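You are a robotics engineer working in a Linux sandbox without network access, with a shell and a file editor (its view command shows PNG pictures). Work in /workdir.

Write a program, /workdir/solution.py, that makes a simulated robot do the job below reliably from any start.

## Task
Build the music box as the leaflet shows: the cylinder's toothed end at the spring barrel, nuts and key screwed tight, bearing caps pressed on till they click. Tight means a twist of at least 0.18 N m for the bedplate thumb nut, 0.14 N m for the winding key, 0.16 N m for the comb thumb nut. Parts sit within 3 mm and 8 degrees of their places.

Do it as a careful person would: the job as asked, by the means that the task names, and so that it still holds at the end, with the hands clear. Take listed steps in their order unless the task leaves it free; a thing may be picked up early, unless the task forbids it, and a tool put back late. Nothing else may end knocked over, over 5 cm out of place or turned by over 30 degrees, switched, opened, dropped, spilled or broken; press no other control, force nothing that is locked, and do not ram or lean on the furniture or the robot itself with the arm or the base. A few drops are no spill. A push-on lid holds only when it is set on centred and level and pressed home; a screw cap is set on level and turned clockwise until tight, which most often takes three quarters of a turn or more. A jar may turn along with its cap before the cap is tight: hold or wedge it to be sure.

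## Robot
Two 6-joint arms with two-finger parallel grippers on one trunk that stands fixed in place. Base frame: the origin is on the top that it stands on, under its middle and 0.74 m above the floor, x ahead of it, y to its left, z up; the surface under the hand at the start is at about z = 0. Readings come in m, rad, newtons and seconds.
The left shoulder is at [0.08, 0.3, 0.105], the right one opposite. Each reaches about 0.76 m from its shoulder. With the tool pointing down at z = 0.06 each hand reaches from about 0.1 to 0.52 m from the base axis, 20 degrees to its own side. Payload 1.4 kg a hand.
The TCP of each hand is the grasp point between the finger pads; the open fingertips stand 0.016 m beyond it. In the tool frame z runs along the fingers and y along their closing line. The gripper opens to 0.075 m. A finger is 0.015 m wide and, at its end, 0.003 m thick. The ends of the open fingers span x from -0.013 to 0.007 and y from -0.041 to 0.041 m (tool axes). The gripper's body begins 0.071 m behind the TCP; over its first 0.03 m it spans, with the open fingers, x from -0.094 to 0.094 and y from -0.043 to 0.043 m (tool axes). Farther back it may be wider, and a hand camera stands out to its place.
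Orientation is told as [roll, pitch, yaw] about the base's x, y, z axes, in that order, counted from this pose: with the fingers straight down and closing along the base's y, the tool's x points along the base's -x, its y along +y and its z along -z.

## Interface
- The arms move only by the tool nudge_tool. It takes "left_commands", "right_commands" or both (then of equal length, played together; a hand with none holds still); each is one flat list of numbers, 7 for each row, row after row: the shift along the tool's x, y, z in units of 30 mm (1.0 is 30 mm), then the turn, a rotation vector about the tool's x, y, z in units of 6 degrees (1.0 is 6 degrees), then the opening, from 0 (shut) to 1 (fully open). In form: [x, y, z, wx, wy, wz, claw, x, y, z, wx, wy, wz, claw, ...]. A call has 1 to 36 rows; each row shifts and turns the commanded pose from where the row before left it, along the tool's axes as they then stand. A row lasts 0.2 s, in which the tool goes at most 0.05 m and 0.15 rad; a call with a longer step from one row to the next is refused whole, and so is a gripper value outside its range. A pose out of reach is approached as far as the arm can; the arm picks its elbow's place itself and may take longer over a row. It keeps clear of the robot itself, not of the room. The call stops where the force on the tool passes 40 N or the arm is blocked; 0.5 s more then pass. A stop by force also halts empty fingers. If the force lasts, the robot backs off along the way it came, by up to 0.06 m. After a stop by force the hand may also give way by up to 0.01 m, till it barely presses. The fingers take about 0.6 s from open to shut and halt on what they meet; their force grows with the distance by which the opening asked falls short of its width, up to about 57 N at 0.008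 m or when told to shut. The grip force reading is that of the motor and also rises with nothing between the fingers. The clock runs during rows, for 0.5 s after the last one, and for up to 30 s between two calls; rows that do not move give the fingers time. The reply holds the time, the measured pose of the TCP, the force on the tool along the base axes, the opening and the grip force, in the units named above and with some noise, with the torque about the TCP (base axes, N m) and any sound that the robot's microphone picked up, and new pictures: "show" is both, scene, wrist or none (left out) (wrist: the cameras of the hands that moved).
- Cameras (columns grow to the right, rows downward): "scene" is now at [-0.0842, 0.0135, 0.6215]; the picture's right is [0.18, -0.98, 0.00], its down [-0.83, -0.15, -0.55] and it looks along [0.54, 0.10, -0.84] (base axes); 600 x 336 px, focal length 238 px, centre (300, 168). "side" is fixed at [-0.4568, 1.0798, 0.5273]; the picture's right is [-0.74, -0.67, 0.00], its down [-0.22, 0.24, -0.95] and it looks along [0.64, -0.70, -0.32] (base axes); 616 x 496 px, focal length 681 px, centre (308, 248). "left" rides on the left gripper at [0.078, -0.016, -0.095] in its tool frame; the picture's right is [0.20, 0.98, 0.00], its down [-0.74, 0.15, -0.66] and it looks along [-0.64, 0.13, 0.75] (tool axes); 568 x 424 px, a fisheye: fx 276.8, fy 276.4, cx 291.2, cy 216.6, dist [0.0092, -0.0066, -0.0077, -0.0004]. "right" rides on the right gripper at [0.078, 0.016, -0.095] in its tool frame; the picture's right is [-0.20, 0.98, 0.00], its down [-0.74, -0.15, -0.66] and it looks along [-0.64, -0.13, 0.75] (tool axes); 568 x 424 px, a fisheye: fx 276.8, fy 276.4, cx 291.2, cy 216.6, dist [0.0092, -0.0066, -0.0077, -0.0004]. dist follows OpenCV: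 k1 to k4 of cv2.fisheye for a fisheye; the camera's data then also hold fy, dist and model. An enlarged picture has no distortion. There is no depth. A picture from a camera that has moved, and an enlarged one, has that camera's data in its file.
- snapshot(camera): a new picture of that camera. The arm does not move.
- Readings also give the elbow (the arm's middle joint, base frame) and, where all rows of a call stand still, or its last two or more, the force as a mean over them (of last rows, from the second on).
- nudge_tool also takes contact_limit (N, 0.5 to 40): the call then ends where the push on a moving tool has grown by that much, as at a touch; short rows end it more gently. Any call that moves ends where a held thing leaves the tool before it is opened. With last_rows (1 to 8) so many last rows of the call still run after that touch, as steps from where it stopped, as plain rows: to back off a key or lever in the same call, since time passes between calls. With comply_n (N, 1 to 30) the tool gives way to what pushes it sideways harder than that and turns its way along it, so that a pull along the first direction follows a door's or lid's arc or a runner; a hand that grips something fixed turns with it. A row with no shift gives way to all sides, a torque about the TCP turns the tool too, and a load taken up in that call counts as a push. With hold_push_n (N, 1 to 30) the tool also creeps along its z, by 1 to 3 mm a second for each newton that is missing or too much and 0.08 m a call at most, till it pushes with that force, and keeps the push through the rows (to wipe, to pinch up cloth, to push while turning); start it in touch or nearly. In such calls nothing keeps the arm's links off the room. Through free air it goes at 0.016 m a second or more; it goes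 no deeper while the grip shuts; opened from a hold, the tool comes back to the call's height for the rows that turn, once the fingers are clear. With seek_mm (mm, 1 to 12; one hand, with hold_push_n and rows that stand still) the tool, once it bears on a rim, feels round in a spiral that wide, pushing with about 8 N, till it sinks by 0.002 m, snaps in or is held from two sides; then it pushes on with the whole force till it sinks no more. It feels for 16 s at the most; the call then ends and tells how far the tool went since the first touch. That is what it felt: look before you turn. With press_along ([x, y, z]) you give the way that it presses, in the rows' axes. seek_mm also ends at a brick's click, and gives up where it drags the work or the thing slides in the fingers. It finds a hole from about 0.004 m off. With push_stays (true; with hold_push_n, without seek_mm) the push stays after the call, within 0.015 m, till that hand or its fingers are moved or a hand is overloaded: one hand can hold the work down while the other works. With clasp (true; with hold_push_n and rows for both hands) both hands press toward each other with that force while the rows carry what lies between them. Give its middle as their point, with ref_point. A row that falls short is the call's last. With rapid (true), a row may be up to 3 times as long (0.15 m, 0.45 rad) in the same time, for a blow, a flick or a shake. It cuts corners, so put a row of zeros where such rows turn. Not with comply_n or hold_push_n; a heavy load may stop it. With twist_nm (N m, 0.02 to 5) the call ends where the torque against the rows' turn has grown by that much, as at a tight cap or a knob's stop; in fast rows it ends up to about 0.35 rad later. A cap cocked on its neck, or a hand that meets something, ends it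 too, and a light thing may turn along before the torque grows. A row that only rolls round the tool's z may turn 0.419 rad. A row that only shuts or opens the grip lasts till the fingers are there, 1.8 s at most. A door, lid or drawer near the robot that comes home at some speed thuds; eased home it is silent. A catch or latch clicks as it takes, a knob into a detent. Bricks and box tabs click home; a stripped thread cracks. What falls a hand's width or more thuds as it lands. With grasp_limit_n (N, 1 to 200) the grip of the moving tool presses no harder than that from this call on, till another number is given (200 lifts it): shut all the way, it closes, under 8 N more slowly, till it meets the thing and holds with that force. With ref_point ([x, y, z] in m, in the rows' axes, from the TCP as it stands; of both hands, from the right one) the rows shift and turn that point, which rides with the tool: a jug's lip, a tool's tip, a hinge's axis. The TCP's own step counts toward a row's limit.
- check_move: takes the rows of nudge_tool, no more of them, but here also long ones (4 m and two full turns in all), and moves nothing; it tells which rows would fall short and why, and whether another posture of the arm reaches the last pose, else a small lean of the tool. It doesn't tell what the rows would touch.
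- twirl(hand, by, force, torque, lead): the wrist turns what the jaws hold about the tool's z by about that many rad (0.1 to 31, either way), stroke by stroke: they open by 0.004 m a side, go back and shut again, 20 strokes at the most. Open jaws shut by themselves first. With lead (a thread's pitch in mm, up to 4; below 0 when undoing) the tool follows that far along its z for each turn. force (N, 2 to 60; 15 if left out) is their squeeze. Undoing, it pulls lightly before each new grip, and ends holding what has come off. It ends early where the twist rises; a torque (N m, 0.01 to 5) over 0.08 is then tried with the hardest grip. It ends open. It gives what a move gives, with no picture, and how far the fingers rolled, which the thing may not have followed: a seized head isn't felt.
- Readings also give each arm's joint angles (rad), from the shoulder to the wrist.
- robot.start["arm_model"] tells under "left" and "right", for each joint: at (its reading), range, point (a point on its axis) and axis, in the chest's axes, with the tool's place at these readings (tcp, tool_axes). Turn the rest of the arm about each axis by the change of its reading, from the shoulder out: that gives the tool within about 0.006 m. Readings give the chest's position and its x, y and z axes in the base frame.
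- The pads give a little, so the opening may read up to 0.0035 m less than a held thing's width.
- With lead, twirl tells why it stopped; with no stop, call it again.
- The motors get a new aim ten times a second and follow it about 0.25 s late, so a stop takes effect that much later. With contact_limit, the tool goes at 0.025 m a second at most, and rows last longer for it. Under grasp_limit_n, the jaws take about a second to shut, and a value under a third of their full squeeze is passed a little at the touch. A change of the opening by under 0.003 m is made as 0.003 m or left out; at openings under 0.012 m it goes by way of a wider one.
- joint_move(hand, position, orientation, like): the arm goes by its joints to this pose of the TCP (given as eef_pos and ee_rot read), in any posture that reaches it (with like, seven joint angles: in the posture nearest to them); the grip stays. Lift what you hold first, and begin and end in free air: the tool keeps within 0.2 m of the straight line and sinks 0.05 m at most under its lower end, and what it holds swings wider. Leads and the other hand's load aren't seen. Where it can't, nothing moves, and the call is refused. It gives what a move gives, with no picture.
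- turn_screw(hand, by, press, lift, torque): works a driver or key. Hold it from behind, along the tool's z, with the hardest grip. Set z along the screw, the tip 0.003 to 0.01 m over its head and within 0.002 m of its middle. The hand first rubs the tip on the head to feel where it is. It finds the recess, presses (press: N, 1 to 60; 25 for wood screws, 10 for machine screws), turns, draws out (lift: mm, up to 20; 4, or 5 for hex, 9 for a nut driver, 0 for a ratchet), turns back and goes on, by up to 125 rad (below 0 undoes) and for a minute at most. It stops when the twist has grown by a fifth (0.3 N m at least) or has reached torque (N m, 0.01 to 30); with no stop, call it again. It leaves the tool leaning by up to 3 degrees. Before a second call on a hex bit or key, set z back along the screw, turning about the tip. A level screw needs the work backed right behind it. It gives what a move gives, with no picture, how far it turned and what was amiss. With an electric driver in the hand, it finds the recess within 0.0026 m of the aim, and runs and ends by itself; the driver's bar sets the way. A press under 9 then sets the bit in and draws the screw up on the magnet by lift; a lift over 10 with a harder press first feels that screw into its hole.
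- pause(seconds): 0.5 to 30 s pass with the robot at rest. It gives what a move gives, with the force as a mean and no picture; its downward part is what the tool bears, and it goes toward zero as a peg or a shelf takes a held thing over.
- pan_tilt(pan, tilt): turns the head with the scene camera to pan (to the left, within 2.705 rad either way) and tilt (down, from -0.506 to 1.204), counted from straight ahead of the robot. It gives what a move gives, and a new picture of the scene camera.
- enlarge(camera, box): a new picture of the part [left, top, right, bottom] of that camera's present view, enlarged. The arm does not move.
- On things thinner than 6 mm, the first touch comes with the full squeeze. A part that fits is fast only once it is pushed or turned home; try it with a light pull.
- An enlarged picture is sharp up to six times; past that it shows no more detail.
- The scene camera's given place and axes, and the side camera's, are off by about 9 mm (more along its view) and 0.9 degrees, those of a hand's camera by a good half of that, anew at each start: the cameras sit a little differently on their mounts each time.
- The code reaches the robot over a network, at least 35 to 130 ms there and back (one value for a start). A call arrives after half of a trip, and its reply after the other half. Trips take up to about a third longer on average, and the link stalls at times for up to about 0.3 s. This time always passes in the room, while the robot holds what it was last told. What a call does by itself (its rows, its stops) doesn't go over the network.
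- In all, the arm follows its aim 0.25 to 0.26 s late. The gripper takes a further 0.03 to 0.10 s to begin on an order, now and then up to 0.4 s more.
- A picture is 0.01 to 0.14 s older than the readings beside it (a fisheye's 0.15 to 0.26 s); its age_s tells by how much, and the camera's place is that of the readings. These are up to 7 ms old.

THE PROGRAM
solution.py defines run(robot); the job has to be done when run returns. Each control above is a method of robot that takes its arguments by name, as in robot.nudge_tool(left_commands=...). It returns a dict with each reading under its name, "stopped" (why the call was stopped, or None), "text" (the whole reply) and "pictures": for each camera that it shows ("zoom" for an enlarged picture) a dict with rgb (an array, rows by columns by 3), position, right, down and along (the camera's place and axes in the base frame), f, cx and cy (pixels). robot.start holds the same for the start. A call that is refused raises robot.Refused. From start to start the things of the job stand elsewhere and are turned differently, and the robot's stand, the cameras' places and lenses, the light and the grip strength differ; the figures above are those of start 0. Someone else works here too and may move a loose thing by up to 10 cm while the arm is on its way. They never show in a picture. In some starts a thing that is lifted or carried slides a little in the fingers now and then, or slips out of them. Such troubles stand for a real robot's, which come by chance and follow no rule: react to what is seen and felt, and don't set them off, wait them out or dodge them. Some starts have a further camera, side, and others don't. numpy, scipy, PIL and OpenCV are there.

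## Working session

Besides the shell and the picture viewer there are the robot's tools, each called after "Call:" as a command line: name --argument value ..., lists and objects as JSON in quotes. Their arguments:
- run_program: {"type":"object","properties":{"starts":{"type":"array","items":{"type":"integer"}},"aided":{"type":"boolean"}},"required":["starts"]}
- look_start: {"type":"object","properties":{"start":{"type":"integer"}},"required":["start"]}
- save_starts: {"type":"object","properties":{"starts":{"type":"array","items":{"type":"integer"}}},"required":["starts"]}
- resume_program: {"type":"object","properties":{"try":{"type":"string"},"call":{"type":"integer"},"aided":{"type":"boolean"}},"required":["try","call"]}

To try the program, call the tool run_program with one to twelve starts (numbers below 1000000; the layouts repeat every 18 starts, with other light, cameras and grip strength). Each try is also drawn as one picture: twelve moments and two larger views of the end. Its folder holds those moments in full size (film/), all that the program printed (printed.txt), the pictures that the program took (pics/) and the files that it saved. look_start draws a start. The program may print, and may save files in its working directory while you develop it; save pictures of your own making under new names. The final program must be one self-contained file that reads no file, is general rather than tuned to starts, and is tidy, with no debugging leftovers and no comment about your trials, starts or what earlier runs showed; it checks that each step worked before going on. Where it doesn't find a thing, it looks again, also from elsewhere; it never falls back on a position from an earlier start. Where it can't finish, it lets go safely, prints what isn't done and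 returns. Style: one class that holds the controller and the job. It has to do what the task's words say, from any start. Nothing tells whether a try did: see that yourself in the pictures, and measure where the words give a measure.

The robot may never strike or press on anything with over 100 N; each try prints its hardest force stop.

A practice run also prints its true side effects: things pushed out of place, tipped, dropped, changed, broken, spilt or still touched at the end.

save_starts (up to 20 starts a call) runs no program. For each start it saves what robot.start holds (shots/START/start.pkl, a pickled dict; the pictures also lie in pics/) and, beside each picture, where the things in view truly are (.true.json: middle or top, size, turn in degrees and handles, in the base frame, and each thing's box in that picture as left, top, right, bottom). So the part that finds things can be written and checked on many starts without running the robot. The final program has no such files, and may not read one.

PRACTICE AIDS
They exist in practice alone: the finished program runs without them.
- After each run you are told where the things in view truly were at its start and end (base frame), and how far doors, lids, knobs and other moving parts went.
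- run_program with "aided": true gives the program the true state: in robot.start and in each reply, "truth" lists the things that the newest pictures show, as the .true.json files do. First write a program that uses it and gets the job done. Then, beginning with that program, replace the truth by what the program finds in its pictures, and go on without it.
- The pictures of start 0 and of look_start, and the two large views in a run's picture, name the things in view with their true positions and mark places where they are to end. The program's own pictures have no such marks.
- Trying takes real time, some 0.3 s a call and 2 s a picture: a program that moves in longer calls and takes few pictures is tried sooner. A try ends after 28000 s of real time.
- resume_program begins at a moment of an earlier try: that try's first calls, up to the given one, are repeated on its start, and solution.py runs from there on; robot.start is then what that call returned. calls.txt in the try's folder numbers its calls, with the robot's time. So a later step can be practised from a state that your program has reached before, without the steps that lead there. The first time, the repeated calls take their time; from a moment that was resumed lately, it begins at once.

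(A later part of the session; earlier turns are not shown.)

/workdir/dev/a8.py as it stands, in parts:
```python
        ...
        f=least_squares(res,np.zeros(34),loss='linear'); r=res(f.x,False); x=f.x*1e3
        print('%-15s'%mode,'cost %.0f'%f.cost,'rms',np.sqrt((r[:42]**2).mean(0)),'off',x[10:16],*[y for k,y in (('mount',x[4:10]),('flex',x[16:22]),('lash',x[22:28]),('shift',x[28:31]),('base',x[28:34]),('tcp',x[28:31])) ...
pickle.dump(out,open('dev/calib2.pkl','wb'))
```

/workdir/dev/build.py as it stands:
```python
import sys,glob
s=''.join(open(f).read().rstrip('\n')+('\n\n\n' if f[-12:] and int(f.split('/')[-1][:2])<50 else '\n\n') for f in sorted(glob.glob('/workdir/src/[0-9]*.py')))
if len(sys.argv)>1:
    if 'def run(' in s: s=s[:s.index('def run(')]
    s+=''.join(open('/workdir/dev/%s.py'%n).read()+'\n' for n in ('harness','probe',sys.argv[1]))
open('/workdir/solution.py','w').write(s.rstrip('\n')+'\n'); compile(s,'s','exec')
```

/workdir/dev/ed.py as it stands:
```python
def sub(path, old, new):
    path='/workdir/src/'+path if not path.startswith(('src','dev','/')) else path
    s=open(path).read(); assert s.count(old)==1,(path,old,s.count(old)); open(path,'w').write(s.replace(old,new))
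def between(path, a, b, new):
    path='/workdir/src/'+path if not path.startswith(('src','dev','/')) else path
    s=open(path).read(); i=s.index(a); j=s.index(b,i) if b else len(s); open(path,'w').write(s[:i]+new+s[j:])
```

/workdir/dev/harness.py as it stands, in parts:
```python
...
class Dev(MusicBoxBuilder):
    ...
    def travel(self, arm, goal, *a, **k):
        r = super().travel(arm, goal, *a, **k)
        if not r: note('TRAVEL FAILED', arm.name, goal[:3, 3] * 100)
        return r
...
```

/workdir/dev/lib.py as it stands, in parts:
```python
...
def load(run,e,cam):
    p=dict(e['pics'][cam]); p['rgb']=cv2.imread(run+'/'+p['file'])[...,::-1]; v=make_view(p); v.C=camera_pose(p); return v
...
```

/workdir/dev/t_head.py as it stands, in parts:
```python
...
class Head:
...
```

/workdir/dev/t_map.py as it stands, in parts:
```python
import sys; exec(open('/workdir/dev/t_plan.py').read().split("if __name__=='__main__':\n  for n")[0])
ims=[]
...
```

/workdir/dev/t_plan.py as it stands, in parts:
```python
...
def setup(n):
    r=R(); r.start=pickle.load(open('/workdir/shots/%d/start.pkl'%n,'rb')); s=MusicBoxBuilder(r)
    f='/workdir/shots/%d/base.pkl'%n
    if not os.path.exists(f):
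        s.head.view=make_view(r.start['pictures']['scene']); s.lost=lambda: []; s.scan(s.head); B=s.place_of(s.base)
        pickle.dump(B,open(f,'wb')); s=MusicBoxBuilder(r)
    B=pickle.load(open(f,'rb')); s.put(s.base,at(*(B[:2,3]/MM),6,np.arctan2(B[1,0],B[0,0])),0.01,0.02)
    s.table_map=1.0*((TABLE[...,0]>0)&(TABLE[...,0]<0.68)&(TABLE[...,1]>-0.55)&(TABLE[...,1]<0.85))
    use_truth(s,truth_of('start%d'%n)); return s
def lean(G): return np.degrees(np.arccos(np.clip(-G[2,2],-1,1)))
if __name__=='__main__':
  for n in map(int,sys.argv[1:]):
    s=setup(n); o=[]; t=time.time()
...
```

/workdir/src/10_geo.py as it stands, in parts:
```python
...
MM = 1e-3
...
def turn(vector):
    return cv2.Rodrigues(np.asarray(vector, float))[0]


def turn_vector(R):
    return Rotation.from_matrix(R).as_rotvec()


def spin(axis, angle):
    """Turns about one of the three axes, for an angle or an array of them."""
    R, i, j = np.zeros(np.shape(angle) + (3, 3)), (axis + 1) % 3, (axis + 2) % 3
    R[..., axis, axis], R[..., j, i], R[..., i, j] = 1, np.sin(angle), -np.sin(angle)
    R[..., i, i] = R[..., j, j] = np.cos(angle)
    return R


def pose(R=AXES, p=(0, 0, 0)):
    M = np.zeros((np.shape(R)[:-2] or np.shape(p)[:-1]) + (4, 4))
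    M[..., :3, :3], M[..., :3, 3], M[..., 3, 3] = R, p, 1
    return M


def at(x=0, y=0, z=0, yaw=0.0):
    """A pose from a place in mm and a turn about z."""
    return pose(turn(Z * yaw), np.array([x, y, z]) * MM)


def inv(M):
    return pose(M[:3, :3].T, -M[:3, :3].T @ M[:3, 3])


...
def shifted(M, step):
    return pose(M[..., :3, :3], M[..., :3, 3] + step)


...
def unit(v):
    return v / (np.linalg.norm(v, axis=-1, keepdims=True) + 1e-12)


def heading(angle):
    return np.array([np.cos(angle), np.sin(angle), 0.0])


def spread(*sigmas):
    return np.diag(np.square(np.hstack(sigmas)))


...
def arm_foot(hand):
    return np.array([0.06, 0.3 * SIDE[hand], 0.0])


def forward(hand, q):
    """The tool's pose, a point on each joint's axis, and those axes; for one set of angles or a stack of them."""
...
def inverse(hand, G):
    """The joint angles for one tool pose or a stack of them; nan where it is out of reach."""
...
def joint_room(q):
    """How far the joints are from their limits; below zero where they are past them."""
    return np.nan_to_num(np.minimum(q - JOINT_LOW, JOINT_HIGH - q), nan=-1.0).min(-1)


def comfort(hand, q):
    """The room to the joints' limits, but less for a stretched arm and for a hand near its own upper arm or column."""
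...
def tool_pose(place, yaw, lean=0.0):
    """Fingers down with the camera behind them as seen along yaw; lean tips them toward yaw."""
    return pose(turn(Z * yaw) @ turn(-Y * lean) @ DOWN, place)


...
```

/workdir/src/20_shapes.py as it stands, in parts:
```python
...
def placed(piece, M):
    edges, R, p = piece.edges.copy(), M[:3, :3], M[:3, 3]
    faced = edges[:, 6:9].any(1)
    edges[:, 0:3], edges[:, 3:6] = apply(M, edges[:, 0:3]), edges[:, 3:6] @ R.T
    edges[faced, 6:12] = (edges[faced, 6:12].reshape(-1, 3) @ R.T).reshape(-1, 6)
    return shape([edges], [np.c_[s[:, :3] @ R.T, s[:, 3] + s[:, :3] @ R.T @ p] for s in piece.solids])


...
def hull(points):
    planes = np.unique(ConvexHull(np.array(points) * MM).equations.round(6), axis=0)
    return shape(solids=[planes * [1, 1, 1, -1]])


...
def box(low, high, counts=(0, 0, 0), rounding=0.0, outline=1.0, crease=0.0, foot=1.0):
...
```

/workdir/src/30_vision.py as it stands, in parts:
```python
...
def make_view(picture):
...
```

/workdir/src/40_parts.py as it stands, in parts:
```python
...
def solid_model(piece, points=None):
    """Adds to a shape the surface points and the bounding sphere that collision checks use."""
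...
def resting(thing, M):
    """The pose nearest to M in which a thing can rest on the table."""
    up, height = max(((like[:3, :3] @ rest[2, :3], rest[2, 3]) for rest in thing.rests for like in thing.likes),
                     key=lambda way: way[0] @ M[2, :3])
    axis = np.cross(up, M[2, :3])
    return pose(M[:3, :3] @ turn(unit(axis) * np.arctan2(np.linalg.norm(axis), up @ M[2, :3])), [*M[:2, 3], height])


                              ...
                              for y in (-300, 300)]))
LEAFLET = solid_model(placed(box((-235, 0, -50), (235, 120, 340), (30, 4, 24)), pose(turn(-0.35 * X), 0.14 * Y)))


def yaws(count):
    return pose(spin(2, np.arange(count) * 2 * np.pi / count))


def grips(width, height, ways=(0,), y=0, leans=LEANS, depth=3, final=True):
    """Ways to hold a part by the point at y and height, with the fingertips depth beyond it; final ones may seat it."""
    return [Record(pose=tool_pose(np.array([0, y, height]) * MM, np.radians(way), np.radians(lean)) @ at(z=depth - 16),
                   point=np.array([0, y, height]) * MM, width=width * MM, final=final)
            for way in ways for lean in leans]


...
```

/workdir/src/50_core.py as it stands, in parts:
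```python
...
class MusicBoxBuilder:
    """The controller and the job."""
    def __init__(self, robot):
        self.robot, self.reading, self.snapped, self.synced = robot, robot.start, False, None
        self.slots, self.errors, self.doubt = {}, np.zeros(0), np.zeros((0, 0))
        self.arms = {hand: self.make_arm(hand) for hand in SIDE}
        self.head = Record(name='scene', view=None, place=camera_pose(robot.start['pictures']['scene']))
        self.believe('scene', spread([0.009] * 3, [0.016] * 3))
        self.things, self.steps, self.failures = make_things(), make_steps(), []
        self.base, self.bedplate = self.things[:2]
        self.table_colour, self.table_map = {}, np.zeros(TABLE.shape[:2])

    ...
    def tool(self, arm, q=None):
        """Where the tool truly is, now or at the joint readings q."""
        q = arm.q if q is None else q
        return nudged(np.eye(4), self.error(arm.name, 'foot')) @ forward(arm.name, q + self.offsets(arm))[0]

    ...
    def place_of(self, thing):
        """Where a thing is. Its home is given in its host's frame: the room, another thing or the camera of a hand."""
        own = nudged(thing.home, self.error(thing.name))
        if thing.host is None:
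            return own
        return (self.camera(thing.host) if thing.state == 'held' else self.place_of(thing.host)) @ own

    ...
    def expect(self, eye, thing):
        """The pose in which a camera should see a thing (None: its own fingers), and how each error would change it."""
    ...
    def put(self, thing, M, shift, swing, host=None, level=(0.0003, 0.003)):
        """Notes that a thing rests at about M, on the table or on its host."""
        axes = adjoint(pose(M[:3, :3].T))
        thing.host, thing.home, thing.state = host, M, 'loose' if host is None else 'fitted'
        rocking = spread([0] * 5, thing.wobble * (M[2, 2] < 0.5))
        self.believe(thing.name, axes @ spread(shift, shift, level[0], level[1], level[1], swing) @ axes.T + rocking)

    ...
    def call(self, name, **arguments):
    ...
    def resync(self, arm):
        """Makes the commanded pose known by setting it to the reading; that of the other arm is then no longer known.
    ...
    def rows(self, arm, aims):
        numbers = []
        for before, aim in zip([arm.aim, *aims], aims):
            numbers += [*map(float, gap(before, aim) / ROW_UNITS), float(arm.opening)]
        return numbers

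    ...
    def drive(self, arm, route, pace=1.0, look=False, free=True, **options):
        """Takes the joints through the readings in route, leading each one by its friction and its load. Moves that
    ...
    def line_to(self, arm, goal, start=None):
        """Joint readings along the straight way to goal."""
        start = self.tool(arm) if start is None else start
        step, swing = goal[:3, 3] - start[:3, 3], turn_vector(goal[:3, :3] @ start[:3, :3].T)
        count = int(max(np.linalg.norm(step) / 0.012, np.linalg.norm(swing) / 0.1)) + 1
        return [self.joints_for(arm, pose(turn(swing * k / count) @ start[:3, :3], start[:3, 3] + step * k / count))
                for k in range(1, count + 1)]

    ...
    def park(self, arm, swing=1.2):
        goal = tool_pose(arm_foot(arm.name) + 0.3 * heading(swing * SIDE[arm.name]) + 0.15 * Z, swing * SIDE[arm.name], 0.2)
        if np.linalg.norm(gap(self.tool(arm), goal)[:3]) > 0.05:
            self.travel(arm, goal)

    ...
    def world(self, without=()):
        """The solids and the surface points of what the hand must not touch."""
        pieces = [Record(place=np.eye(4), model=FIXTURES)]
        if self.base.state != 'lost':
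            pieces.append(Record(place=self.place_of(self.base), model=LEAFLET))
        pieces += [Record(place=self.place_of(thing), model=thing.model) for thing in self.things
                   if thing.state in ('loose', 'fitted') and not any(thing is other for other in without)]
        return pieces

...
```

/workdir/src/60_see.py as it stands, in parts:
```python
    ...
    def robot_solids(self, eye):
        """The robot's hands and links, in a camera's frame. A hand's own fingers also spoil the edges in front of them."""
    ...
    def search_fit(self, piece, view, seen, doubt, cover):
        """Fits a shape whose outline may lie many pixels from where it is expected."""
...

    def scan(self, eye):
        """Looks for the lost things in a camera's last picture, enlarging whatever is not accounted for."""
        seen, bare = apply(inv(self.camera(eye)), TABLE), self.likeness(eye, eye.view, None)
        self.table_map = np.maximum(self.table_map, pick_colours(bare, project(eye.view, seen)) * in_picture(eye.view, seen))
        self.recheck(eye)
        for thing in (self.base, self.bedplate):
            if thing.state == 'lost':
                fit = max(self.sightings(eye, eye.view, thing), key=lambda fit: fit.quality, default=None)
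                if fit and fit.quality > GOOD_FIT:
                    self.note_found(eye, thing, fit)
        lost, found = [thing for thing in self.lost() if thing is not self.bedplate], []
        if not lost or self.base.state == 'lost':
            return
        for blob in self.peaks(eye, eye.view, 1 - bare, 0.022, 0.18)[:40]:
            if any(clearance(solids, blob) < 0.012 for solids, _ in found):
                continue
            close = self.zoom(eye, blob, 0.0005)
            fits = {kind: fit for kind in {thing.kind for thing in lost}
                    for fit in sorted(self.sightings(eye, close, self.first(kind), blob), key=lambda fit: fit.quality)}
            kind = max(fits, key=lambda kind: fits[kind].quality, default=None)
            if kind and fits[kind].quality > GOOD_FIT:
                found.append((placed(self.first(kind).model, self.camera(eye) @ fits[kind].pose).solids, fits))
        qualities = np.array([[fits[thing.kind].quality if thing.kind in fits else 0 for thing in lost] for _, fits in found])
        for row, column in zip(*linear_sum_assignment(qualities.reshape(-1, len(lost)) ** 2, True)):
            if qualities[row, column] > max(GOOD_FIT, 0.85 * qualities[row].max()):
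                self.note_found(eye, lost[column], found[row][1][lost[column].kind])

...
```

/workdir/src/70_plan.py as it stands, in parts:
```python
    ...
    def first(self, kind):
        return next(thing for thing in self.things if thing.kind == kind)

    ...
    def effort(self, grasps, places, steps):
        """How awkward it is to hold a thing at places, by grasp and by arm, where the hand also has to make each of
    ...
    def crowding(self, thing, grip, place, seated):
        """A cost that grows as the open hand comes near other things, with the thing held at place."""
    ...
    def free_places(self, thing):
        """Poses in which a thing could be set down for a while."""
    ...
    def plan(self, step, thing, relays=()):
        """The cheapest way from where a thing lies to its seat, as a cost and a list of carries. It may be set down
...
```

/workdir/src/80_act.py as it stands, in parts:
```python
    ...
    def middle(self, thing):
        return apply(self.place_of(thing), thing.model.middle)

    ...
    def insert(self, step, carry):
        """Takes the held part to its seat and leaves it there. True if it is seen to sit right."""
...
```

View /workdir/dev/m1.png

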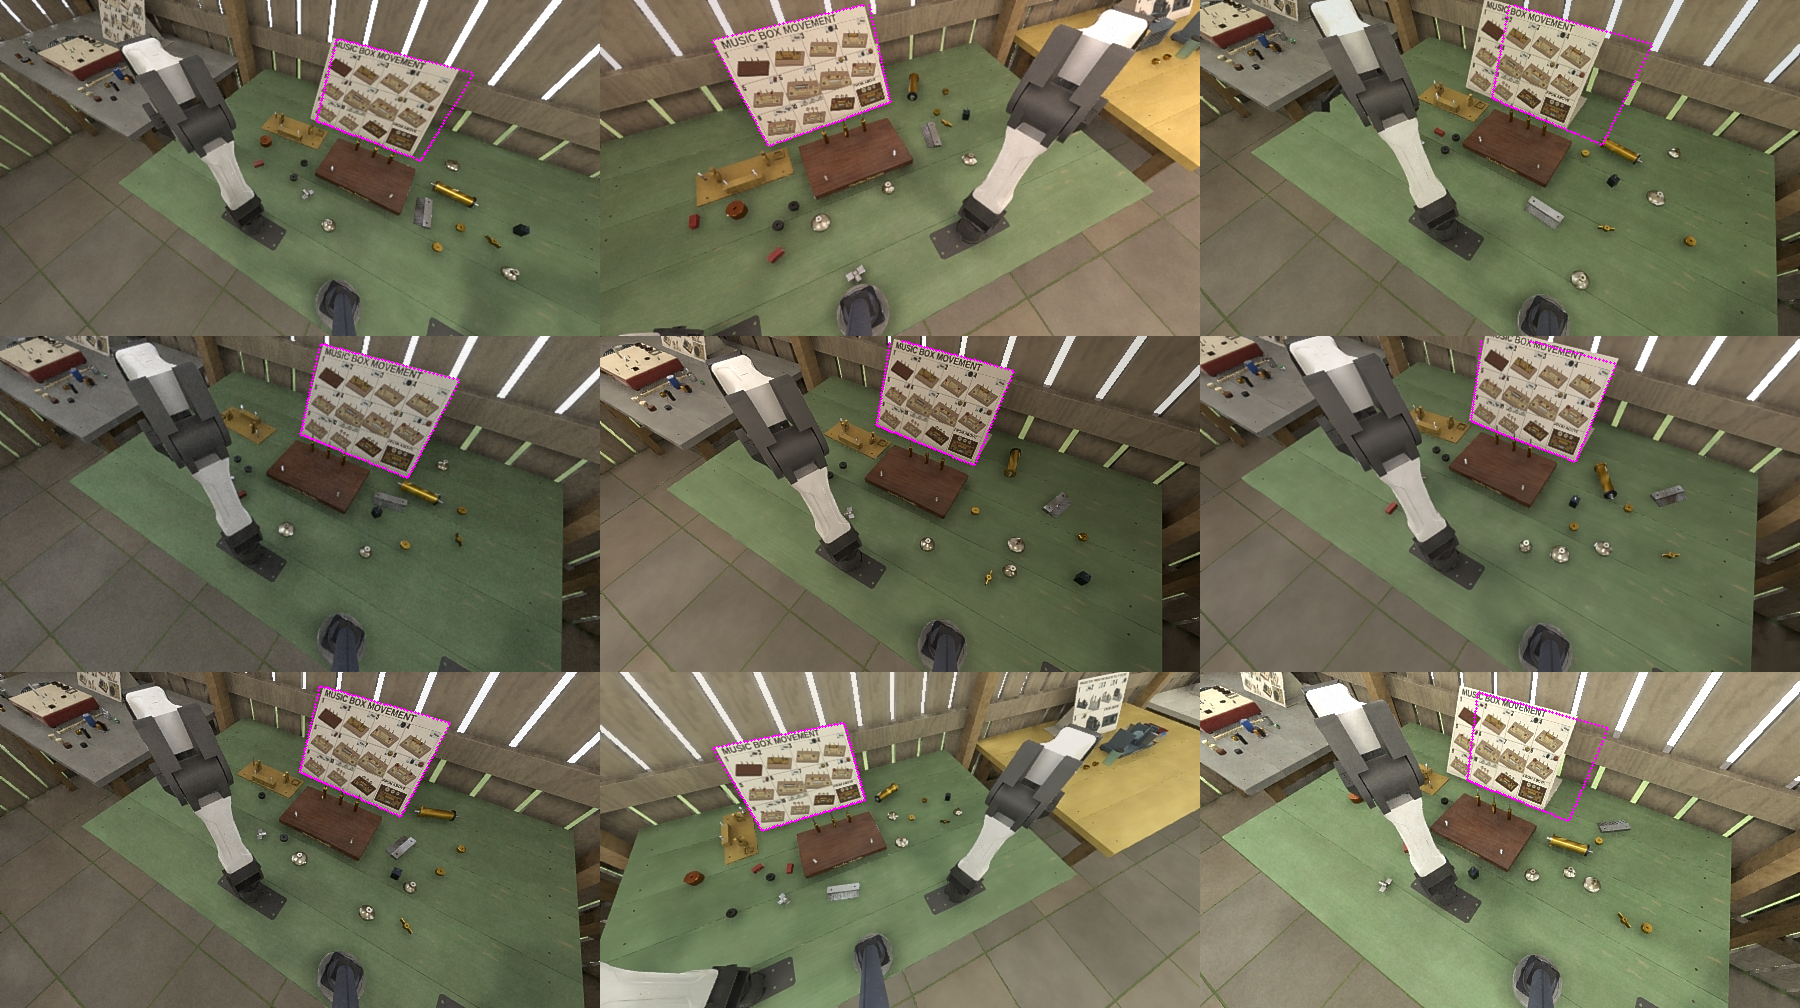

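```bash
cd /workdir && cat > /tmp/e4.py <<'E'
import sys; sys.path.insert(0,'/workdir/dev')
from ed import *
between('src/40_parts.py',"LEAFLET = ","\n\ndef yaws",'''LEAFLET_SHEET = placed(box((-211, 0, 0), (211, 2, 300), (40, 0, 30)), pose(turn(-0.41 * X)))
LEAFLET = solid_model(hull([(x, y, z) for x in (-215, 215) for y, z in ((-5, 0), (175, 0), (116, 280), (126, 280))]),
                      LEAFLET_SHEET.edges[:, :3])
''')
sub('src/50_core.py',"Record(place=self.place_of(self.base), model=LEAFLET)","Record(place=self.place_of(self.base) @ self.leaflet.pose, model=LEAFLET)")
sub('src/50_core.py',"        self.table_colour, self.table_map","        self.leaflet = Record(pose=at(0, 165, -6), share=0.0)\n        self.table_colour, self.table_map")
f='src/60_see.py'
sub(f,'''        lost, found = [thing for thing in self.lost() if thing is not self.bedplate], []
        if not lost or self.base.state == 'lost':
            return
''','''        if self.base.state == 'lost':
            return
        if eye is self.head and self.leaflet.share < 0.8:
            self.fit_leaflet()
        lost, found = [thing for thing in self.lost() if thing is not self.bedplate], []
        if not lost:
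            return
''')
sub(f,'''    def scan(self, eye):''','''    def fit_leaflet(self):
        """Finds where the leaflet stands behind the base."""
        base, cover = self.expect(self.head, self.base)[0], self.robot_solids(self.head)
        for x in range(-180, 181, 40):
            fit = self.search_fit(LEAFLET_SHEET, self.head.view, base @ at(x, 165, -6), spread(0.015, 0.02, 0.004, 0.015, 0.01, 0.04), cover)
            if fit.share > self.leaflet.share and fit.count > 70:
                self.leaflet = Record(pose=inv(base) @ fit.pose, share=fit.share)

    def scan(self, eye):''')
sub('dev/t_plan.py',"    s.table_map=","    s.leaflet=pickle.load(open(f.replace('base','leaflet'),'rb')); s.table_map=")
E
python3 /tmp/e4.py && python3 dev/build.py x_g && cat > /tmp/b.py <<'E'
import sys; exec(open('/workdir/dev/t_head.py').read().split("if __name__")[0])
class R: pass
for n in range(18):
    t=time.time()
    if n<9:
        r=Head('/workdir/runs/038_start%d'%(108+n)); s=MusicBoxBuilder(r); s.lost=lambda: []
        for k in range(2): s.call('pan_tilt'); s.scan(s.head)
    else:
        r=R(); r.start=pickle.load(open('/workdir/shots/%d/start.pkl'%n,'rb')); s=MusicBoxBuilder(r); s.head.view=make_view(r.start['pictures']['scene']); s.lost=lambda: []; s.scan(s.head)
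    L=s.leaflet; print(n,'%.2f'%L.share,L.pose[:3,3]*1e3,turn_vector(L.pose[:3,:3]),'%.0fs'%(time.time()-t)); pickle.dump(L,open('/workdir/shots/%d/leaflet.pkl'%n,'wb'))
E
python3 /tmp/b.py
```

```text
0 0.82 [-90.84 160.22  -3.83] [-0.01 -0.01  0.01] 4s
1 0.83 [-19.31 167.59  -2.1 ] [-0.    0.    0.07] 4s
2 0.86 [-105.87  157.5    -2.75] [-0.   -0.   -0.02] 4s
3 0.85 [ 50.69 146.1    1.74] [-0.01 -0.01 -0.  ] 4s
4 0.86 [-73.02 170.19  -0.82] [-0.01 -0.   -0.03] 4s
5 0.85 [-13.02 143.32   1.96] [0.   0.01 0.01] 3s
6 0.82 [-16.13 157.18  -1.3 ] [-0.   -0.01 -0.04] 4s
7 0.84 [-56.64 194.99 -12.08] [-0.01 -0.   -0.01] 4s
8 0.81 [-74.31 172.81   4.86] [-0.01 -0.    0.01] 4s
9 0.81 [  3.72 162.38  -4.02] [-0.01  0.    0.04] 3s
10 0.79 [ 12.79 163.3   -2.45] [-0.01  0.01 -0.  ] 4s
11 0.90 [ -1.96 171.37  -1.  ] [-0.   -0.    0.05] 4s
12 0.86 [ 78.07 161.91  -2.02] [-0.01 -0.01  0.07] 3s
13 0.57 [ 19.86 174.15  -5.73] [ 0.   -0.01  0.08] 4s
14 0.70 [-102.46  175.17   -4.85] [ 0.    0.01 -0.11] 4s
15 0.00 [  0. 165.  -6.] [0. 0. 0.] 4s
16 0.57 [ 25.65 153.72  -6.36] [ 0.    0.   -0.06] 4s
17 0.99 [-29.01 155.89   0.01] [-0.   -0.01 -0.04] 4s
```

```bash
cd /workdir && cat > dev/t_why.py <<'E'
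import sys; exec(open('/workdir/dev/t_plan.py').read().split("if __name__=='__main__':\n  for n")[0])
for n in map(int,sys.argv[1:]):
    s=setup(n)
    for st in s.steps:
        things=[x for x in s.things if x.kind==st.kind and x.state=='loose']
        plans=[(*s.plan(st,x),x) for x in things]
        if min(p[0] for p in plans)>10: plans=[(*s.plan(st,x,s.free_places(x)),x) for x in things]
        cost,c,th=min(plans,key=lambda p:p[0])
        if cost>22:
            M=resting(th,s.place_of(th))@th.likes; G=[g.pose for g in th.grips]
            e0=s.effort(G,M,[]); e=s.effort(G,M,[lambda G: G @ at(z=-35), lambda G: shifted(G, 0.012 * Z)])
            ok=[(l,h) for l,h in zip(*np.nonzero(np.isfinite(e)))]
            cr=[s.crowding(th,th.grips[h//2],M[l],False) for l,h in ok]
            print(n,th.kind,s.middle(th)[:2],'yaw %.0f'%np.degrees(np.arctan2(M[0,1,0],M[0,0,0])),'cost %.0f'%cost,'reach',np.isfinite(e0).sum(),'with approach',len(ok),'uncrowded',np.isfinite(cr).sum(),'relays',len(s.free_places(th)))
        s.put(th,st.seat,0.001,0.01,s.first(st.host))
E
(python3 dev/t_why.py 0 1 2 3 4 5 6 7 8 > /tmp/o1 2>&1 & python3 dev/t_why.py 9 10 11 12 13 14 15 16 17 > /tmp/o2 2>&1; wait; cat /tmp/o1 /tmp/o2)
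```

```text
0 cap [0.12 0.36] yaw 119 cost inf reach 0 with approach 0 uncrowded 0 relays 1080
3 middle bell [ 0.66 -0.07] yaw 33 cost inf reach 0 with approach 0 uncrowded 0 relays 90
8 comb [ 0.54 -0.03] yaw -51 cost inf reach 0 with approach 0 uncrowded 0 relays 1080
10 comb [ 0.57 -0.52] yaw -130 cost inf reach 1 with approach 0 uncrowded 0 relays 1080
11 fan [ 0.5  -0.01] yaw 132 cost inf reach 3 with approach 3 uncrowded 0 relays 1080
16 key [0.13 0.37] yaw -8 cost inf reach 1 with approach 1 uncrowded 0 relays 2160
```

```bash
cd /workdir && cat dev/x_reach.py; ls -la runs/*/reach.pkl; python3 - <<'E'
import pickle,glob,collections,re
for f in glob.glob('/workdir/runs/*/reach.pkl'):
    R=pickle.load(open(f,'rb')); print(f,len(R)); print(R[0])
    C=collections.Counter(re.sub(r'[-\d.]+','#',str(r[-1]))[:260] for r in R)
    for k,v in C.most_common(12): print(v,k)
E
```

```text
def run(robot):
    s = Dev(robot); rnd=np.random.default_rng(1); out=[]
    for arm in s.arms.values(): s.resync(arm)
    arm=s.arms['left']; s.park(s.arms['right'],1.2)
    s.travel(arm,tool_pose(arm_foot('left')+[0.25,0,0.12],0,0))
    while len(out)<700:
        r=rnd.uniform(0.07,0.28); a=rnd.uniform(-1.6,1.6); z=rnd.choice([0.02,0.02,0.06,0.11])
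        G=tool_pose(arm_foot('left')+r*heading(a)+Z*z,rnd.uniform(-np.pi,np.pi),rnd.uniform(-0.7,0.9)); q=inverse('left',G)
        if joint_room(q)<0.02: continue
        c=comfort('left',q)
        if c>0.35 and rnd.random()<0.8: continue
        t=robot.check_move(left_commands=s.rows(arm,[G])); out.append((G,q,c,t['text'],{k:v for k,v in t.items() if k not in('text','pictures')}))
    pickle.dump(out,open('reach.pkl','wb'))
-rw-r--r-- 1 agent agent 324238 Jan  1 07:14 runs/013_start13/reach.pkl
/workdir/runs/013_start13/reach.pkl 700
(array([[-0.75433128, -0.306588  , -0.58050677,  0.2935974 ],
       [-0.24296978,  0.95184232, -0.18698098,  0.23014836],
       [ 0.60987703,  0.        , -0.79249606,  0.02      ],
       [ 0.        ,  0.        ,  0.        ,  1.        ]]), array([-0.07709437,  0.68758812,  1.63629535,  1.43654766, -0.23324419,
        0.31383059]), np.float64(0.09345233669977748), 'every row is in reach', {'stopped': None, 'every row is in reach': ''})
424 {'stopped': None, 'every row is in reach': ''}
132 {'stopped': None, 'left hand would fall short': "row # (row #: the arm would meet the robot's body; short by # m and # rad; no clear posture reaches the last pose from here)"}
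127 {'stopped': None, 'left hand would fall short': "row # (row #: the arm would meet the robot's body; short by # m and # rad; no clear posture reaches the last pose from here; it does with the tool turned by [#, #, #] rad about the base axes)"}
12 {'stopped': None, 'left hand would fall short': "row # (row #: the arm would meet the robot's body; short by # m and # rad; another posture of the arm reaches the last pose)"}
5 {'stopped': None, 'left hand would fall short': 'row # (row #: joint # at its end (# is at the shoulder); short by # m and # rad; another posture of the arm reaches the last pose)'}
```

```bash
cd /workdir && cat > dev/d4.py <<'E'
import sys; exec(open('/workdir/dev/t_head.py').read().split("if __name__")[0])
R=pickle.load(open('/workdir/runs/013_start13/reach.pkl','rb')); R=[r for r in R if 'joint' not in r[3] and 'another posture' not in r[3]]
G=np.array([r[0] for r in R]); q=np.array([r[1] for r in R]); ok=np.array(['every row' in r[3] for r in R]); c=comfort('left',q)
for a,b in zip([-1,-.2,-.1,-.06,-.03,0,.02,.05,.1],[-.2,-.1,-.06,-.03,0,.02,.05,.1,9]): m=(c>a)&(c<=b); print(a,b,m.sum(),ok[m].sum())
rad=np.linalg.norm((G[:,:3,3]-arm_foot('left'))[:,:2],axis=1)
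for i in np.argsort(rad)[:400]:
    if ok[i] and rad[i]<0.125: print('r %.3f z %.2f c %.2f'%(rad[i],G[i,2,3],c[i]),'pitch %.0f tilt %.0f roll %.0f'%tuple(np.degrees([q[i,1:4].sum()-np.pi,q[i,4],q[i,5]])))
E
python3 dev/d4.py
```

```text
-1 -0.2 107 0
-0.2 -0.1 69 2
-0.1 -0.06 26 2
-0.06 -0.03 20 9
-0.03 0 34 19
0 0.02 10 4
0.02 0.05 35 28
0.05 0.1 63 55
0.1 9 319 305
r 0.089 z 0.02 c -0.06 pitch 31 tilt -10 roll 17
r 0.093 z 0.02 c -0.01 pitch 39 tilt -3 roll 3
r 0.095 z 0.02 c -0.04 pitch 16 tilt -9 roll 28
r 0.095 z 0.02 c -0.02 pitch 28 tilt -14 roll 25
r 0.095 z 0.11 c -0.03 pitch 19 tilt -1 roll 4
r 0.102 z 0.02 c -0.13 pitch 13 tilt -3 roll 13
r 0.104 z 0.06 c 0.03 pitch 31 tilt -16 roll 24
r 0.106 z 0.06 c 0.06 pitch 37 tilt 13 roll -17
r 0.107 z 0.11 c 0.03 pitch 2 tilt -2 roll 43
r 0.108 z 0.02 c -0.14 pitch -4 tilt 2 roll 29
r 0.111 z 0.02 c -0.04 pitch 16 tilt -5 roll 17
r 0.111 z 0.11 c 0.04 pitch -6 tilt 5 roll 38
r 0.112 z 0.11 c 0.04 pitch 19 tilt -4 roll 13
r 0.113 z 0.06 c 0.01 pitch 7 tilt 5 roll -36
r 0.113 z 0.02 c 0.06 pitch 28 tilt 12 roll -22
r 0.117 z 0.11 c 0.03 pitch 23 tilt -13 roll 28
r 0.118 z 0.02 c 0.06 pitch 14 tilt 10 roll -35
r 0.121 z 0.11 c 0.11 pitch 9 tilt -6 roll 35
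r 0.121 z 0.02 c 0.05 pitch 29 tilt 2 roll -4
r 0.123 z 0.11 c 0.03 pitch -3 tilt 35 roll 84
r 0.123 z 0.02 c 0.10 pitch 36 tilt -4 roll 6
r 0.124 z 0.11 c 0.12 pitch 2 tilt -1 roll 37
r 0.124 z 0.02 c -0.01 pitch 7 tilt 8 roll -52
r 0.124 z 0.11 c 0.02 pitch -0 tilt 2 roll -90
r 0.124 z 0.02 c 0.12 pitch 40 tilt 7 roll -8
r 0.125 z 0.02 c 0.09 pitch 31 tilt 6 roll -10
r 0.125 z 0.06 c 0.09 pitch 25 tilt -7 roll 15
r 0.125 z 0.11 c 0.11 pitch -0 tilt 0 roll 54
```

```bash
cd /workdir && cat > dev/x_reach2.py <<'E'
def run(robot):
    s = Dev(robot); rnd=np.random.default_rng(int(os.getcwd().split('start')[-1])); out=[]
    arm=s.arms['left']
    for a in s.arms.values(): s.drive(a, s.line_to(a, shifted(s.tool(a), 0.05 * Z - 0.04 * heading(a.q[0]))))
    s.park(s.arms['right'],1.2)
    s.travel(arm,tool_pose(arm_foot('left')+[0.25,0,0.14],0,0)); s.resync(arm)
    while len(out)<1500:
        r=rnd.uniform(0.06,0.24) if rnd.random()<0.6 else rnd.uniform(0.07,0.13); a=rnd.uniform(-0.6,1.5); z=rnd.choice([0.02,0.02,rnd.uniform(0.02,0.18)])
        G=tool_pose(arm_foot('left')+r*heading(a)+Z*z,rnd.uniform(-np.pi,np.pi),rnd.uniform(-0.7,0.9))@pose(spin(0,rnd.normal()*0.25)); q=inverse('left',G)
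        if joint_room(q)<0.02: continue
        c=comfort('left',q)
        if c>0.3 or c<-0.25: continue
        t=robot.check_move(left_commands=s.rows(arm,[G])); out.append((G,q,c,t['text']))
    pickle.dump(out,open('reach.pkl','wb'))
E
python3 dev/build.py x_reach2
```

```text
(no output)
```

Call:
run_program --starts '[109]'

```text
start 109: the program ran to its end; ended at 69 s after 1508 calls; force stops 0; side effects: none; picture: runs/040_start109/film.png
truly, at the start (base frame, m): bedplate middle [0.47, 0.185, 0.026], turned -90.0 degrees; spring barrel middle [0.357, 0.214, 0.012], turned -37.0 degrees; pinned cylinder middle [0.602, -0.415, 0.018], turned 150.0 degrees; steel comb middle [0.379, -0.365, 0.006], turned -16.0 degrees; governor middle [0.4, -0.509, 0.024], turned 58.0 degrees; governor fan middle [0.399, -0.435, 0.007], turned -154.0 degrees; large bell middle [0.237, 0.03, 0.013], turned -16.0 degrees; middle bell middle [0.244, -0.421, 0.013], turned 1.0 degrees; small bell middle [0.255, -0.164, 0.013], turned -24.0 degrees; bedplate thumb nut middle [0.306, 0.08, 0.009], turned 108.0 degrees; bedplate thumb nut middle [0.269, 0.126, 0.009], turned 83.0 degrees; winding key middle [0.078, -0.01, 0.007], turned 98.0 degrees; bearing cap middle [0.2, 0.145, 0.008], turned 24.0 degrees; bearing cap middle [0.372, 0.316, 0.008], turned 85.0 degrees; comb thumb nut middle [0.455, -0.431, 0.009], turned 52.0 degrees; comb thumb nut middle [0.536, -0.512, 0.009], turned 25.0 degrees
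truly, at the end (base frame, m): bedplate middle [0.47, 0.185, 0.026], turned -90.0 degrees; spring barrel middle [0.357, 0.214, 0.012], turned -37.0 degrees; pinned cylinder middle [0.602, -0.415, 0.018], turned 150.0 degrees; steel comb middle [0.379, -0.365, 0.006], turned -16.0 degrees; governor middle [0.4, -0.509, 0.024], turned 58.0 degrees; governor fan middle [0.399, -0.435, 0.007], turned -154.0 degrees; large bell middle [0.237, 0.03, 0.013], turned -16.0 degrees; middle bell middle [0.244, -0.421, 0.013], turned 1.0 degrees; small bell middle [0.255, -0.164, 0.013], turned -24.0 degrees; bedplate thumb nut middle [0.306, 0.08, 0.009], turned 108.0 degrees; bedplate thumb nut middle [0.269, 0.126, 0.009], turned 83.0 degrees; winding key middle [0.078, -0.01, 0.007], turned 98.0 degrees; bearing cap middle [0.2, 0.145, 0.008], turned 24.0 degrees; bearing cap middle [0.372, 0.316, 0.008], turned 85.0 degrees; comb thumb nut middle [0.455, -0.431, 0.009], turned 52.0 degrees; comb thumb nut middle [0.536, -0.512, 0.009], turned 25.0 degrees
```

```bash
cd /workdir && cat > dev/d5.py <<'E'
import sys; exec(open('/workdir/dev/t_head.py').read().split("if __name__")[0])
from scipy.optimize import minimize
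R=[r for f in ('013_start13','040_start109') for r in pickle.load(open('/workdir/runs/%s/reach.pkl'%f,'rb'))]; print(len(R),sum('another posture' in r[3] for r in R))
R=[r for r in R if 'joint' not in r[3] and 'another posture' not in r[3] and r[1][0]>-0.7]
G=np.array([r[0] for r in R]); q=np.array([r[1] for r in R]); ok=np.array(['every row' in r[3] for r in R]); P=forward('left',q)[1]; print(len(R),ok.mean())
def dist(p):
    # p in mm
    H=np.array([[p[0],p[1],p[2]],[p[4],0,p[5]],[p[7],0,p[8]],[p[10],p[11],p[12]],[p[10],-p[11],p[12]],[p[14],p[15],p[16]],[p[14],-p[15],p[16]],[p[18],0,p[19]]]); r=p[[3,6,9,13,13,17,17,20]]
    C=(H*MM)@np.swapaxes(G[:,:3,:3],1,2)+G[:,None,:3,3]; up=unit(P[:,2]-P[:,1]); out=[]
    for a,w,rad in ((P[:,1]+up*p[21]*MM,up*0.2,p[22]),(P[:,0]+Z*p[23]*MM,np.tile(Z*p[24]*MM,(len(q),1)),p[25])):
        aw=C-a[:,None]; t=np.clip((aw*w[:,None]).sum(-1)/(w*w).sum(-1)[:,None],0,1); out.append(np.linalg.norm(aw-w[:,None]*t[...,None],axis=-1)/MM-rad-r)
    return np.hstack(out)
def loss(p,T):
    d=dist(p); m=-1.0*np.log(np.exp(-(d-d.min(1,keepdims=True))/1.0).sum(1))+d.min(1); z=m/T*np.where(ok,1,-1)
    return np.log1p(np.logaddexp(0,-z)).mean()+2e-6*np.sum((p-p0)**2)
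p0=np.array([80,-16,-115,30, -80,-80,30, 0,-10,30, -52,38,-72,30, -15,35,-65,30, 30,-135,30, 0,55,0,100,60.]); p=p0.copy()
for T in (6,3,1.5):
    p=minimize(loss,p,args=(T,),method='L-BFGS-B',options=dict(maxiter=120)).x; m=dist(p).min(1); print(T,((m>0)==ok).mean(),p.round(0))
for a,b in zip([-99,-6,-4,-2,0,2,4,6,10],[-6,-4,-2,0,2,4,6,10,999]): k=(m>a)&(m<=b); print(a,b,k.sum(),ok[k].sum())
print(np.bincount(dist(p).argmin(1)[np.abs(m)<8],minlength=16).reshape(2,8))
E
timeout 560 python3 dev/d5.py
```

```text
2200 46
1832 0.5403930131004366
6 0.9033842794759825 [  74.  -20. -113.   24.  -80.  -80.   30.   -2.  -11.   27.  -58.   38.  -63.   35.  -10.   35.  -59.   39.   26. -135.   20.    2.   44.   -6.   94.   64.]
3 0.9099344978165939 [  76.  -20. -114.   23.  -80.  -80.   30.   -2.  -10.   27.  -63.   39.  -63.   34.   -9.   42.  -52.   32.   21. -137.   23.   -0.   42.   -6.   94.   62.]
1.5 0.912117903930131 [  78.  -20. -113.   23.  -80.  -80.   30.   -1.  -11.   27.  -66.   39.  -62.   35.   -9.   45.  -48.   28.   17. -140.   24.   -5.   41.   -6.   94.   62.]
-99 -6 691 26
-6 -4 36 7
-4 -2 49 14
-2 0 45 23
0 2 48 27
2 4 41 28
4 6 32 21
6 10 61 53
10 999 829 791
[[99  0  4  5  0 10 11  1]
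 [23  0 13 13  7 84 44  1]]
```

```bash
cd /workdir && cat >> dev/d5.py <<'E'
pickle.dump((p,m,G,q,ok,[r[3] for r in R]),open('/tmp/d5.pkl','wb'))
rad=np.linalg.norm((G[:,:3,3]-arm_foot('left'))[:,:2],axis=1)
for sel in ((m>10)&~ok,(m<-6)&ok):
  for i in np.flatnonzero(sel)[:22]: print('m %.0f r %.3f z %.2f xy %s'%(m[i],rad[i],G[i,2,3],G[i,:2,3]),'swing %.0f pitch %.0f tilt %.0f roll %.0f q3 %.2f'%(*np.degrees([q[i,0],q[i,1:4].sum()-np.pi,q[i,4],q[i,5]]),q[i,2]),dist(p)[i].argmin(),R[i][3].partition('short by')[2][:22])
  print()
E
timeout 560 python3 dev/d5.py | tail -46
```

```text
m 23 r 0.195 z 0.02 xy [0.06 0.5 ] swing 68 pitch -4 tilt 12 roll -108 q3 2.61 12  0.028 m and 0.07 rad;
m 15 r 0.157 z 0.02 xy [0.06 0.46] swing 122 pitch -7 tilt -43 roll -80 q3 2.72 14  0.203 m and 0.663 rad
m 17 r 0.108 z 0.02 xy [0.1 0.4] swing 88 pitch 21 tilt -9 roll 21 q3 2.43 13  0.056 m and 0.436 rad
m 27 r 0.112 z 0.06 xy [0.08 0.41] swing 98 pitch 22 tilt -7 roll 16 q3 2.29 10  0.072 m and 0.559 rad
m 20 r 0.160 z 0.02 xy [0.1  0.45] swing 45 pitch -16 tilt 43 roll 67 q3 2.79 13  0.042 m and 0.314 rad
m 26 r 0.136 z 0.06 xy [0.08 0.43] swing 61 pitch 8 tilt 6 roll -36 q3 2.34 6  0.01 m and 0.017 rad;
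m 27 r 0.178 z 0.02 xy [0.23 0.37] swing 40 pitch -16 tilt -33 roll -62 q3 2.67 8  0.006 m and 0.035 rad
m 25 r 0.114 z 0.02 xy [0.09 0.41] swing 81 pitch 32 tilt -2 roll 10 q3 2.26 0  0.066 m and 0.401 rad
m 20 r 0.186 z 0.04 xy [0.18 0.44] swing 92 pitch 15 tilt -31 roll 85 q3 2.55 11  0.092 m and 1.292 rad
m 25 r 0.130 z 0.02 xy [0.12 0.41] swing 72 pitch 0 tilt -2 roll 28 q3 2.53 13  0.029 m and 0.192 rad
m 17 r 0.133 z 0.02 xy [0.11 0.42] swing 49 pitch 22 tilt -1 roll -81 q3 2.40 14  0.026 m and 0.07 rad;
m 20 r 0.122 z 0.02 xy [0.13 0.4 ] swing 67 pitch 23 tilt 1 roll 50 q3 2.37 13  0.01 m and 0.087 rad;
m 12 r 0.096 z 0.02 xy [0.09 0.39] swing 92 pitch 22 tilt -6 roll 16 q3 2.45 10  0.074 m and 0.524 rad
m 10 r 0.159 z 0.02 xy [0.15 0.43] swing 75 pitch -22 tilt -5 roll 65 q3 2.78 13  0.019 m and 0.192 rad
m 28 r 0.120 z 0.02 xy [0.12 0.41] swing 80 pitch 20 tilt -6 roll 26 q3 2.39 13  0.037 m and 0.279 rad
m 45 r 0.127 z 0.02 xy [0.09 0.42] swing 89 pitch 33 tilt -2 roll 31 q3 2.23 10  0.067 m and 0.506 rad
m 35 r 0.133 z 0.02 xy [0.08 0.43] swing 99 pitch 15 tilt -6 roll 29 q3 2.39 13  0.083 m and 0.628 rad
m 37 r 0.127 z 0.02 xy [0.13 0.41] swing 64 pitch 26 tilt 4 roll 42 q3 2.29 13  0.013 m and 0.105 rad
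m 21 r 0.238 z 0.02 xy [0.14 0.52] swing 79 pitch -40 tilt -17 roll -21 q3 2.78 8  0.135 m and 0.506 rad
m 14 r 0.130 z 0.02 xy [0.08 0.43] swing 60 pitch 21 tilt 1 roll -75 q3 2.41 14  0.051 m and 0.07 rad;
m 26 r 0.108 z 0.02 xy [0.11 0.4 ] swing 67 pitch 34 tilt 4 roll 21 q3 2.27 10  0.05 m and 0.297 rad;
m 29 r 0.120 z 0.03 xy [0.14 0.39] swing 63 pitch 18 tilt -6 roll 25 q3 2.38 13  0.003 m and 0.017 rad

m -6 r 0.145 z 0.02 xy [0.21 0.3 ] swing -12 pitch 1 tilt -5 roll -106 q3 2.60 12 
m -8 r 0.127 z 0.06 xy [0.19 0.28] swing -21 pitch -0 tilt -5 roll -88 q3 2.48 6 
m -8 r 0.095 z 0.02 xy [0.15 0.32] swing 50 pitch 28 tilt -14 roll 25 q3 2.49 13 
m -7 r 0.181 z 0.02 xy [0.22 0.39] swing -10 pitch -8 tilt 27 roll -107 q3 2.84 12 
m -9 r 0.095 z 0.02 xy [0.11 0.22] swing -30 pitch 16 tilt -9 roll 28 q3 2.54 13 
m -16 r 0.136 z 0.02 xy [0.19 0.34] swing -30 pitch 7 tilt 23 roll -69 q3 2.73 12 
m -6 r 0.089 z 0.02 xy [0.15 0.31] swing -27 pitch 34 tilt 11 roll -28 q3 2.44 14 
m -15 r 0.154 z 0.02 xy [0.2  0.23] swing 19 pitch 7 tilt -24 roll 86 q3 2.72 11 
m -15 r 0.179 z 0.02 xy [0.22 0.39] swing -21 pitch -2 tilt 39 roll -111 q3 2.92 12 
m -9 r 0.176 z 0.02 xy [0.24 0.3 ] swing -39 pitch -2 tilt 25 roll -110 q3 2.77 12 
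m -12 r 0.097 z 0.02 xy [0.15 0.28] swing 25 pitch 28 tilt -14 roll 31 q3 2.50 13 
m -16 r 0.070 z 0.02 xy [0.13 0.28] swing -36 pitch 20 tilt 19 roll 38 q3 2.57 10 
m -10 r 0.134 z 0.04 xy [0.19 0.29] swing -20 pitch -27 tilt 3 roll -44 q3 2.75 8 
m -10 r 0.085 z 0.02 xy [0.14 0.27] swing -5 pitch 7 tilt -4 roll 22 q3 2.60 13 
m -17 r 0.122 z 0.02 xy [0.14 0.39] swing -4 pitch 18 tilt 27 roll -36 q3 2.66 14 
m -19 r 0.085 z 0.02 xy [0.13 0.26] swing 19 pitch 34 tilt -19 roll 12 q3 2.53 13 
m -10 r 0.104 z 0.02 xy [0.16 0.29] swing -22 pitch 29 tilt 25 roll 107 q3 2.46 13 
m -10 r 0.118 z 0.04 xy [0.17 0.34] swing -30 pitch 37 tilt 22 roll -49 q3 2.47 14 
m -8 r 0.155 z 0.02 xy [0.21 0.32] swing 5 pitch -31 tilt 10 roll 25 q3 2.80 8 
m -7 r 0.087 z 0.08 xy [0.15 0.3 ] swing -39 pitch -6 tilt 31 roll 50 q3 2.52 13 
m -8 r 0.112 z 0.12 xy [0.17 0.34] swing -9 pitch -2 tilt 17 roll -7 q3 2.28 0 
m -9 r 0.119 z 0.02 xy [0.18 0.31] swing 50 pitch 28 tilt -21 roll 45 q3 2.53 13 
```

```bash
cd /workdir && python3 - <<'E'
s=open('dev/d5.py').read()
s=s.replace("[p[7],0,p[8]],","[p[7],p[30],p[8]],[p[7],-p[30],p[8]],").replace("r=p[[3,6,9,13","r=p[[3,6,9,9,13")
s=s.replace("(len(q),1)),p[25])):","(len(q),1)),p[25]),(P[:,0]+np.array([p[29],-p[26],p[27]])*MM,np.tile(Y*2*p[26]*MM,(len(q),1)),p[28])):")
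s=s.replace("0,55,0,100,60.])","0,45,60,40,50., 75,10,50,0,35])").replace("0,-10,30,","0,-5,20,").replace("minlength=16).reshape(2,8)","minlength=27).reshape(3,9)").replace("[:22]:","[:8]:")
open('dev/d5.py','w').write(s)
E
timeout 570 python3 dev/d5.py
```

```text
2200 46
1832 0.5403930131004366
6 0.9656113537117904 [  74.  -19. -111.   23.  -80.  -83.   35.   -8.  -10.   25.  -62.   33.  -55.   33.  -11.   41.  -61.   26.   23. -135.   19.  -12.   42.   65.   41.   51.   67.   36.   43.   -3.   30.]
3 0.9748908296943232 [  77.  -19. -113.   23.  -78.  -87.   38.   -8.   -9.   25.  -64.   37.  -57.   31.   -7.   48.  -60.   21.   18. -137.   16.  -10.   41.   63.   39.   48.   68.   40.   39.   -0.   32.]
1.5 0.9759825327510917 [  77.  -20. -113.   23.  -78.  -87.   39.   -9.   -9.   25.  -65.   37.  -59.   31.   -5.   51.  -58.   18.   14. -139.   15.  -10.   41.   63.   41.   48.   70.   41.   37.    2.   32.]
-99 -6 732 2
-6 -4 44 4
-4 -2 26 4
-2 0 40 12
0 2 36 22
2 4 42 36
4 6 39 37
6 10 70 70
10 999 803 803
[[102   1  10   3  11   8  38  27   3]
 [  2   1   1   0   1   0   2   2   0]
 [ 11   0  43  13   9   2  13   1   0]]

m -6 r 0.112 z 0.12 xy [0.17 0.34] swing -9 pitch -2 tilt 17 roll -7 q3 2.28 0 
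m -7 r 0.112 z 0.14 xy [0.17 0.3 ] swing -27 pitch -19 tilt 18 roll -3 q3 2.29 0 
```

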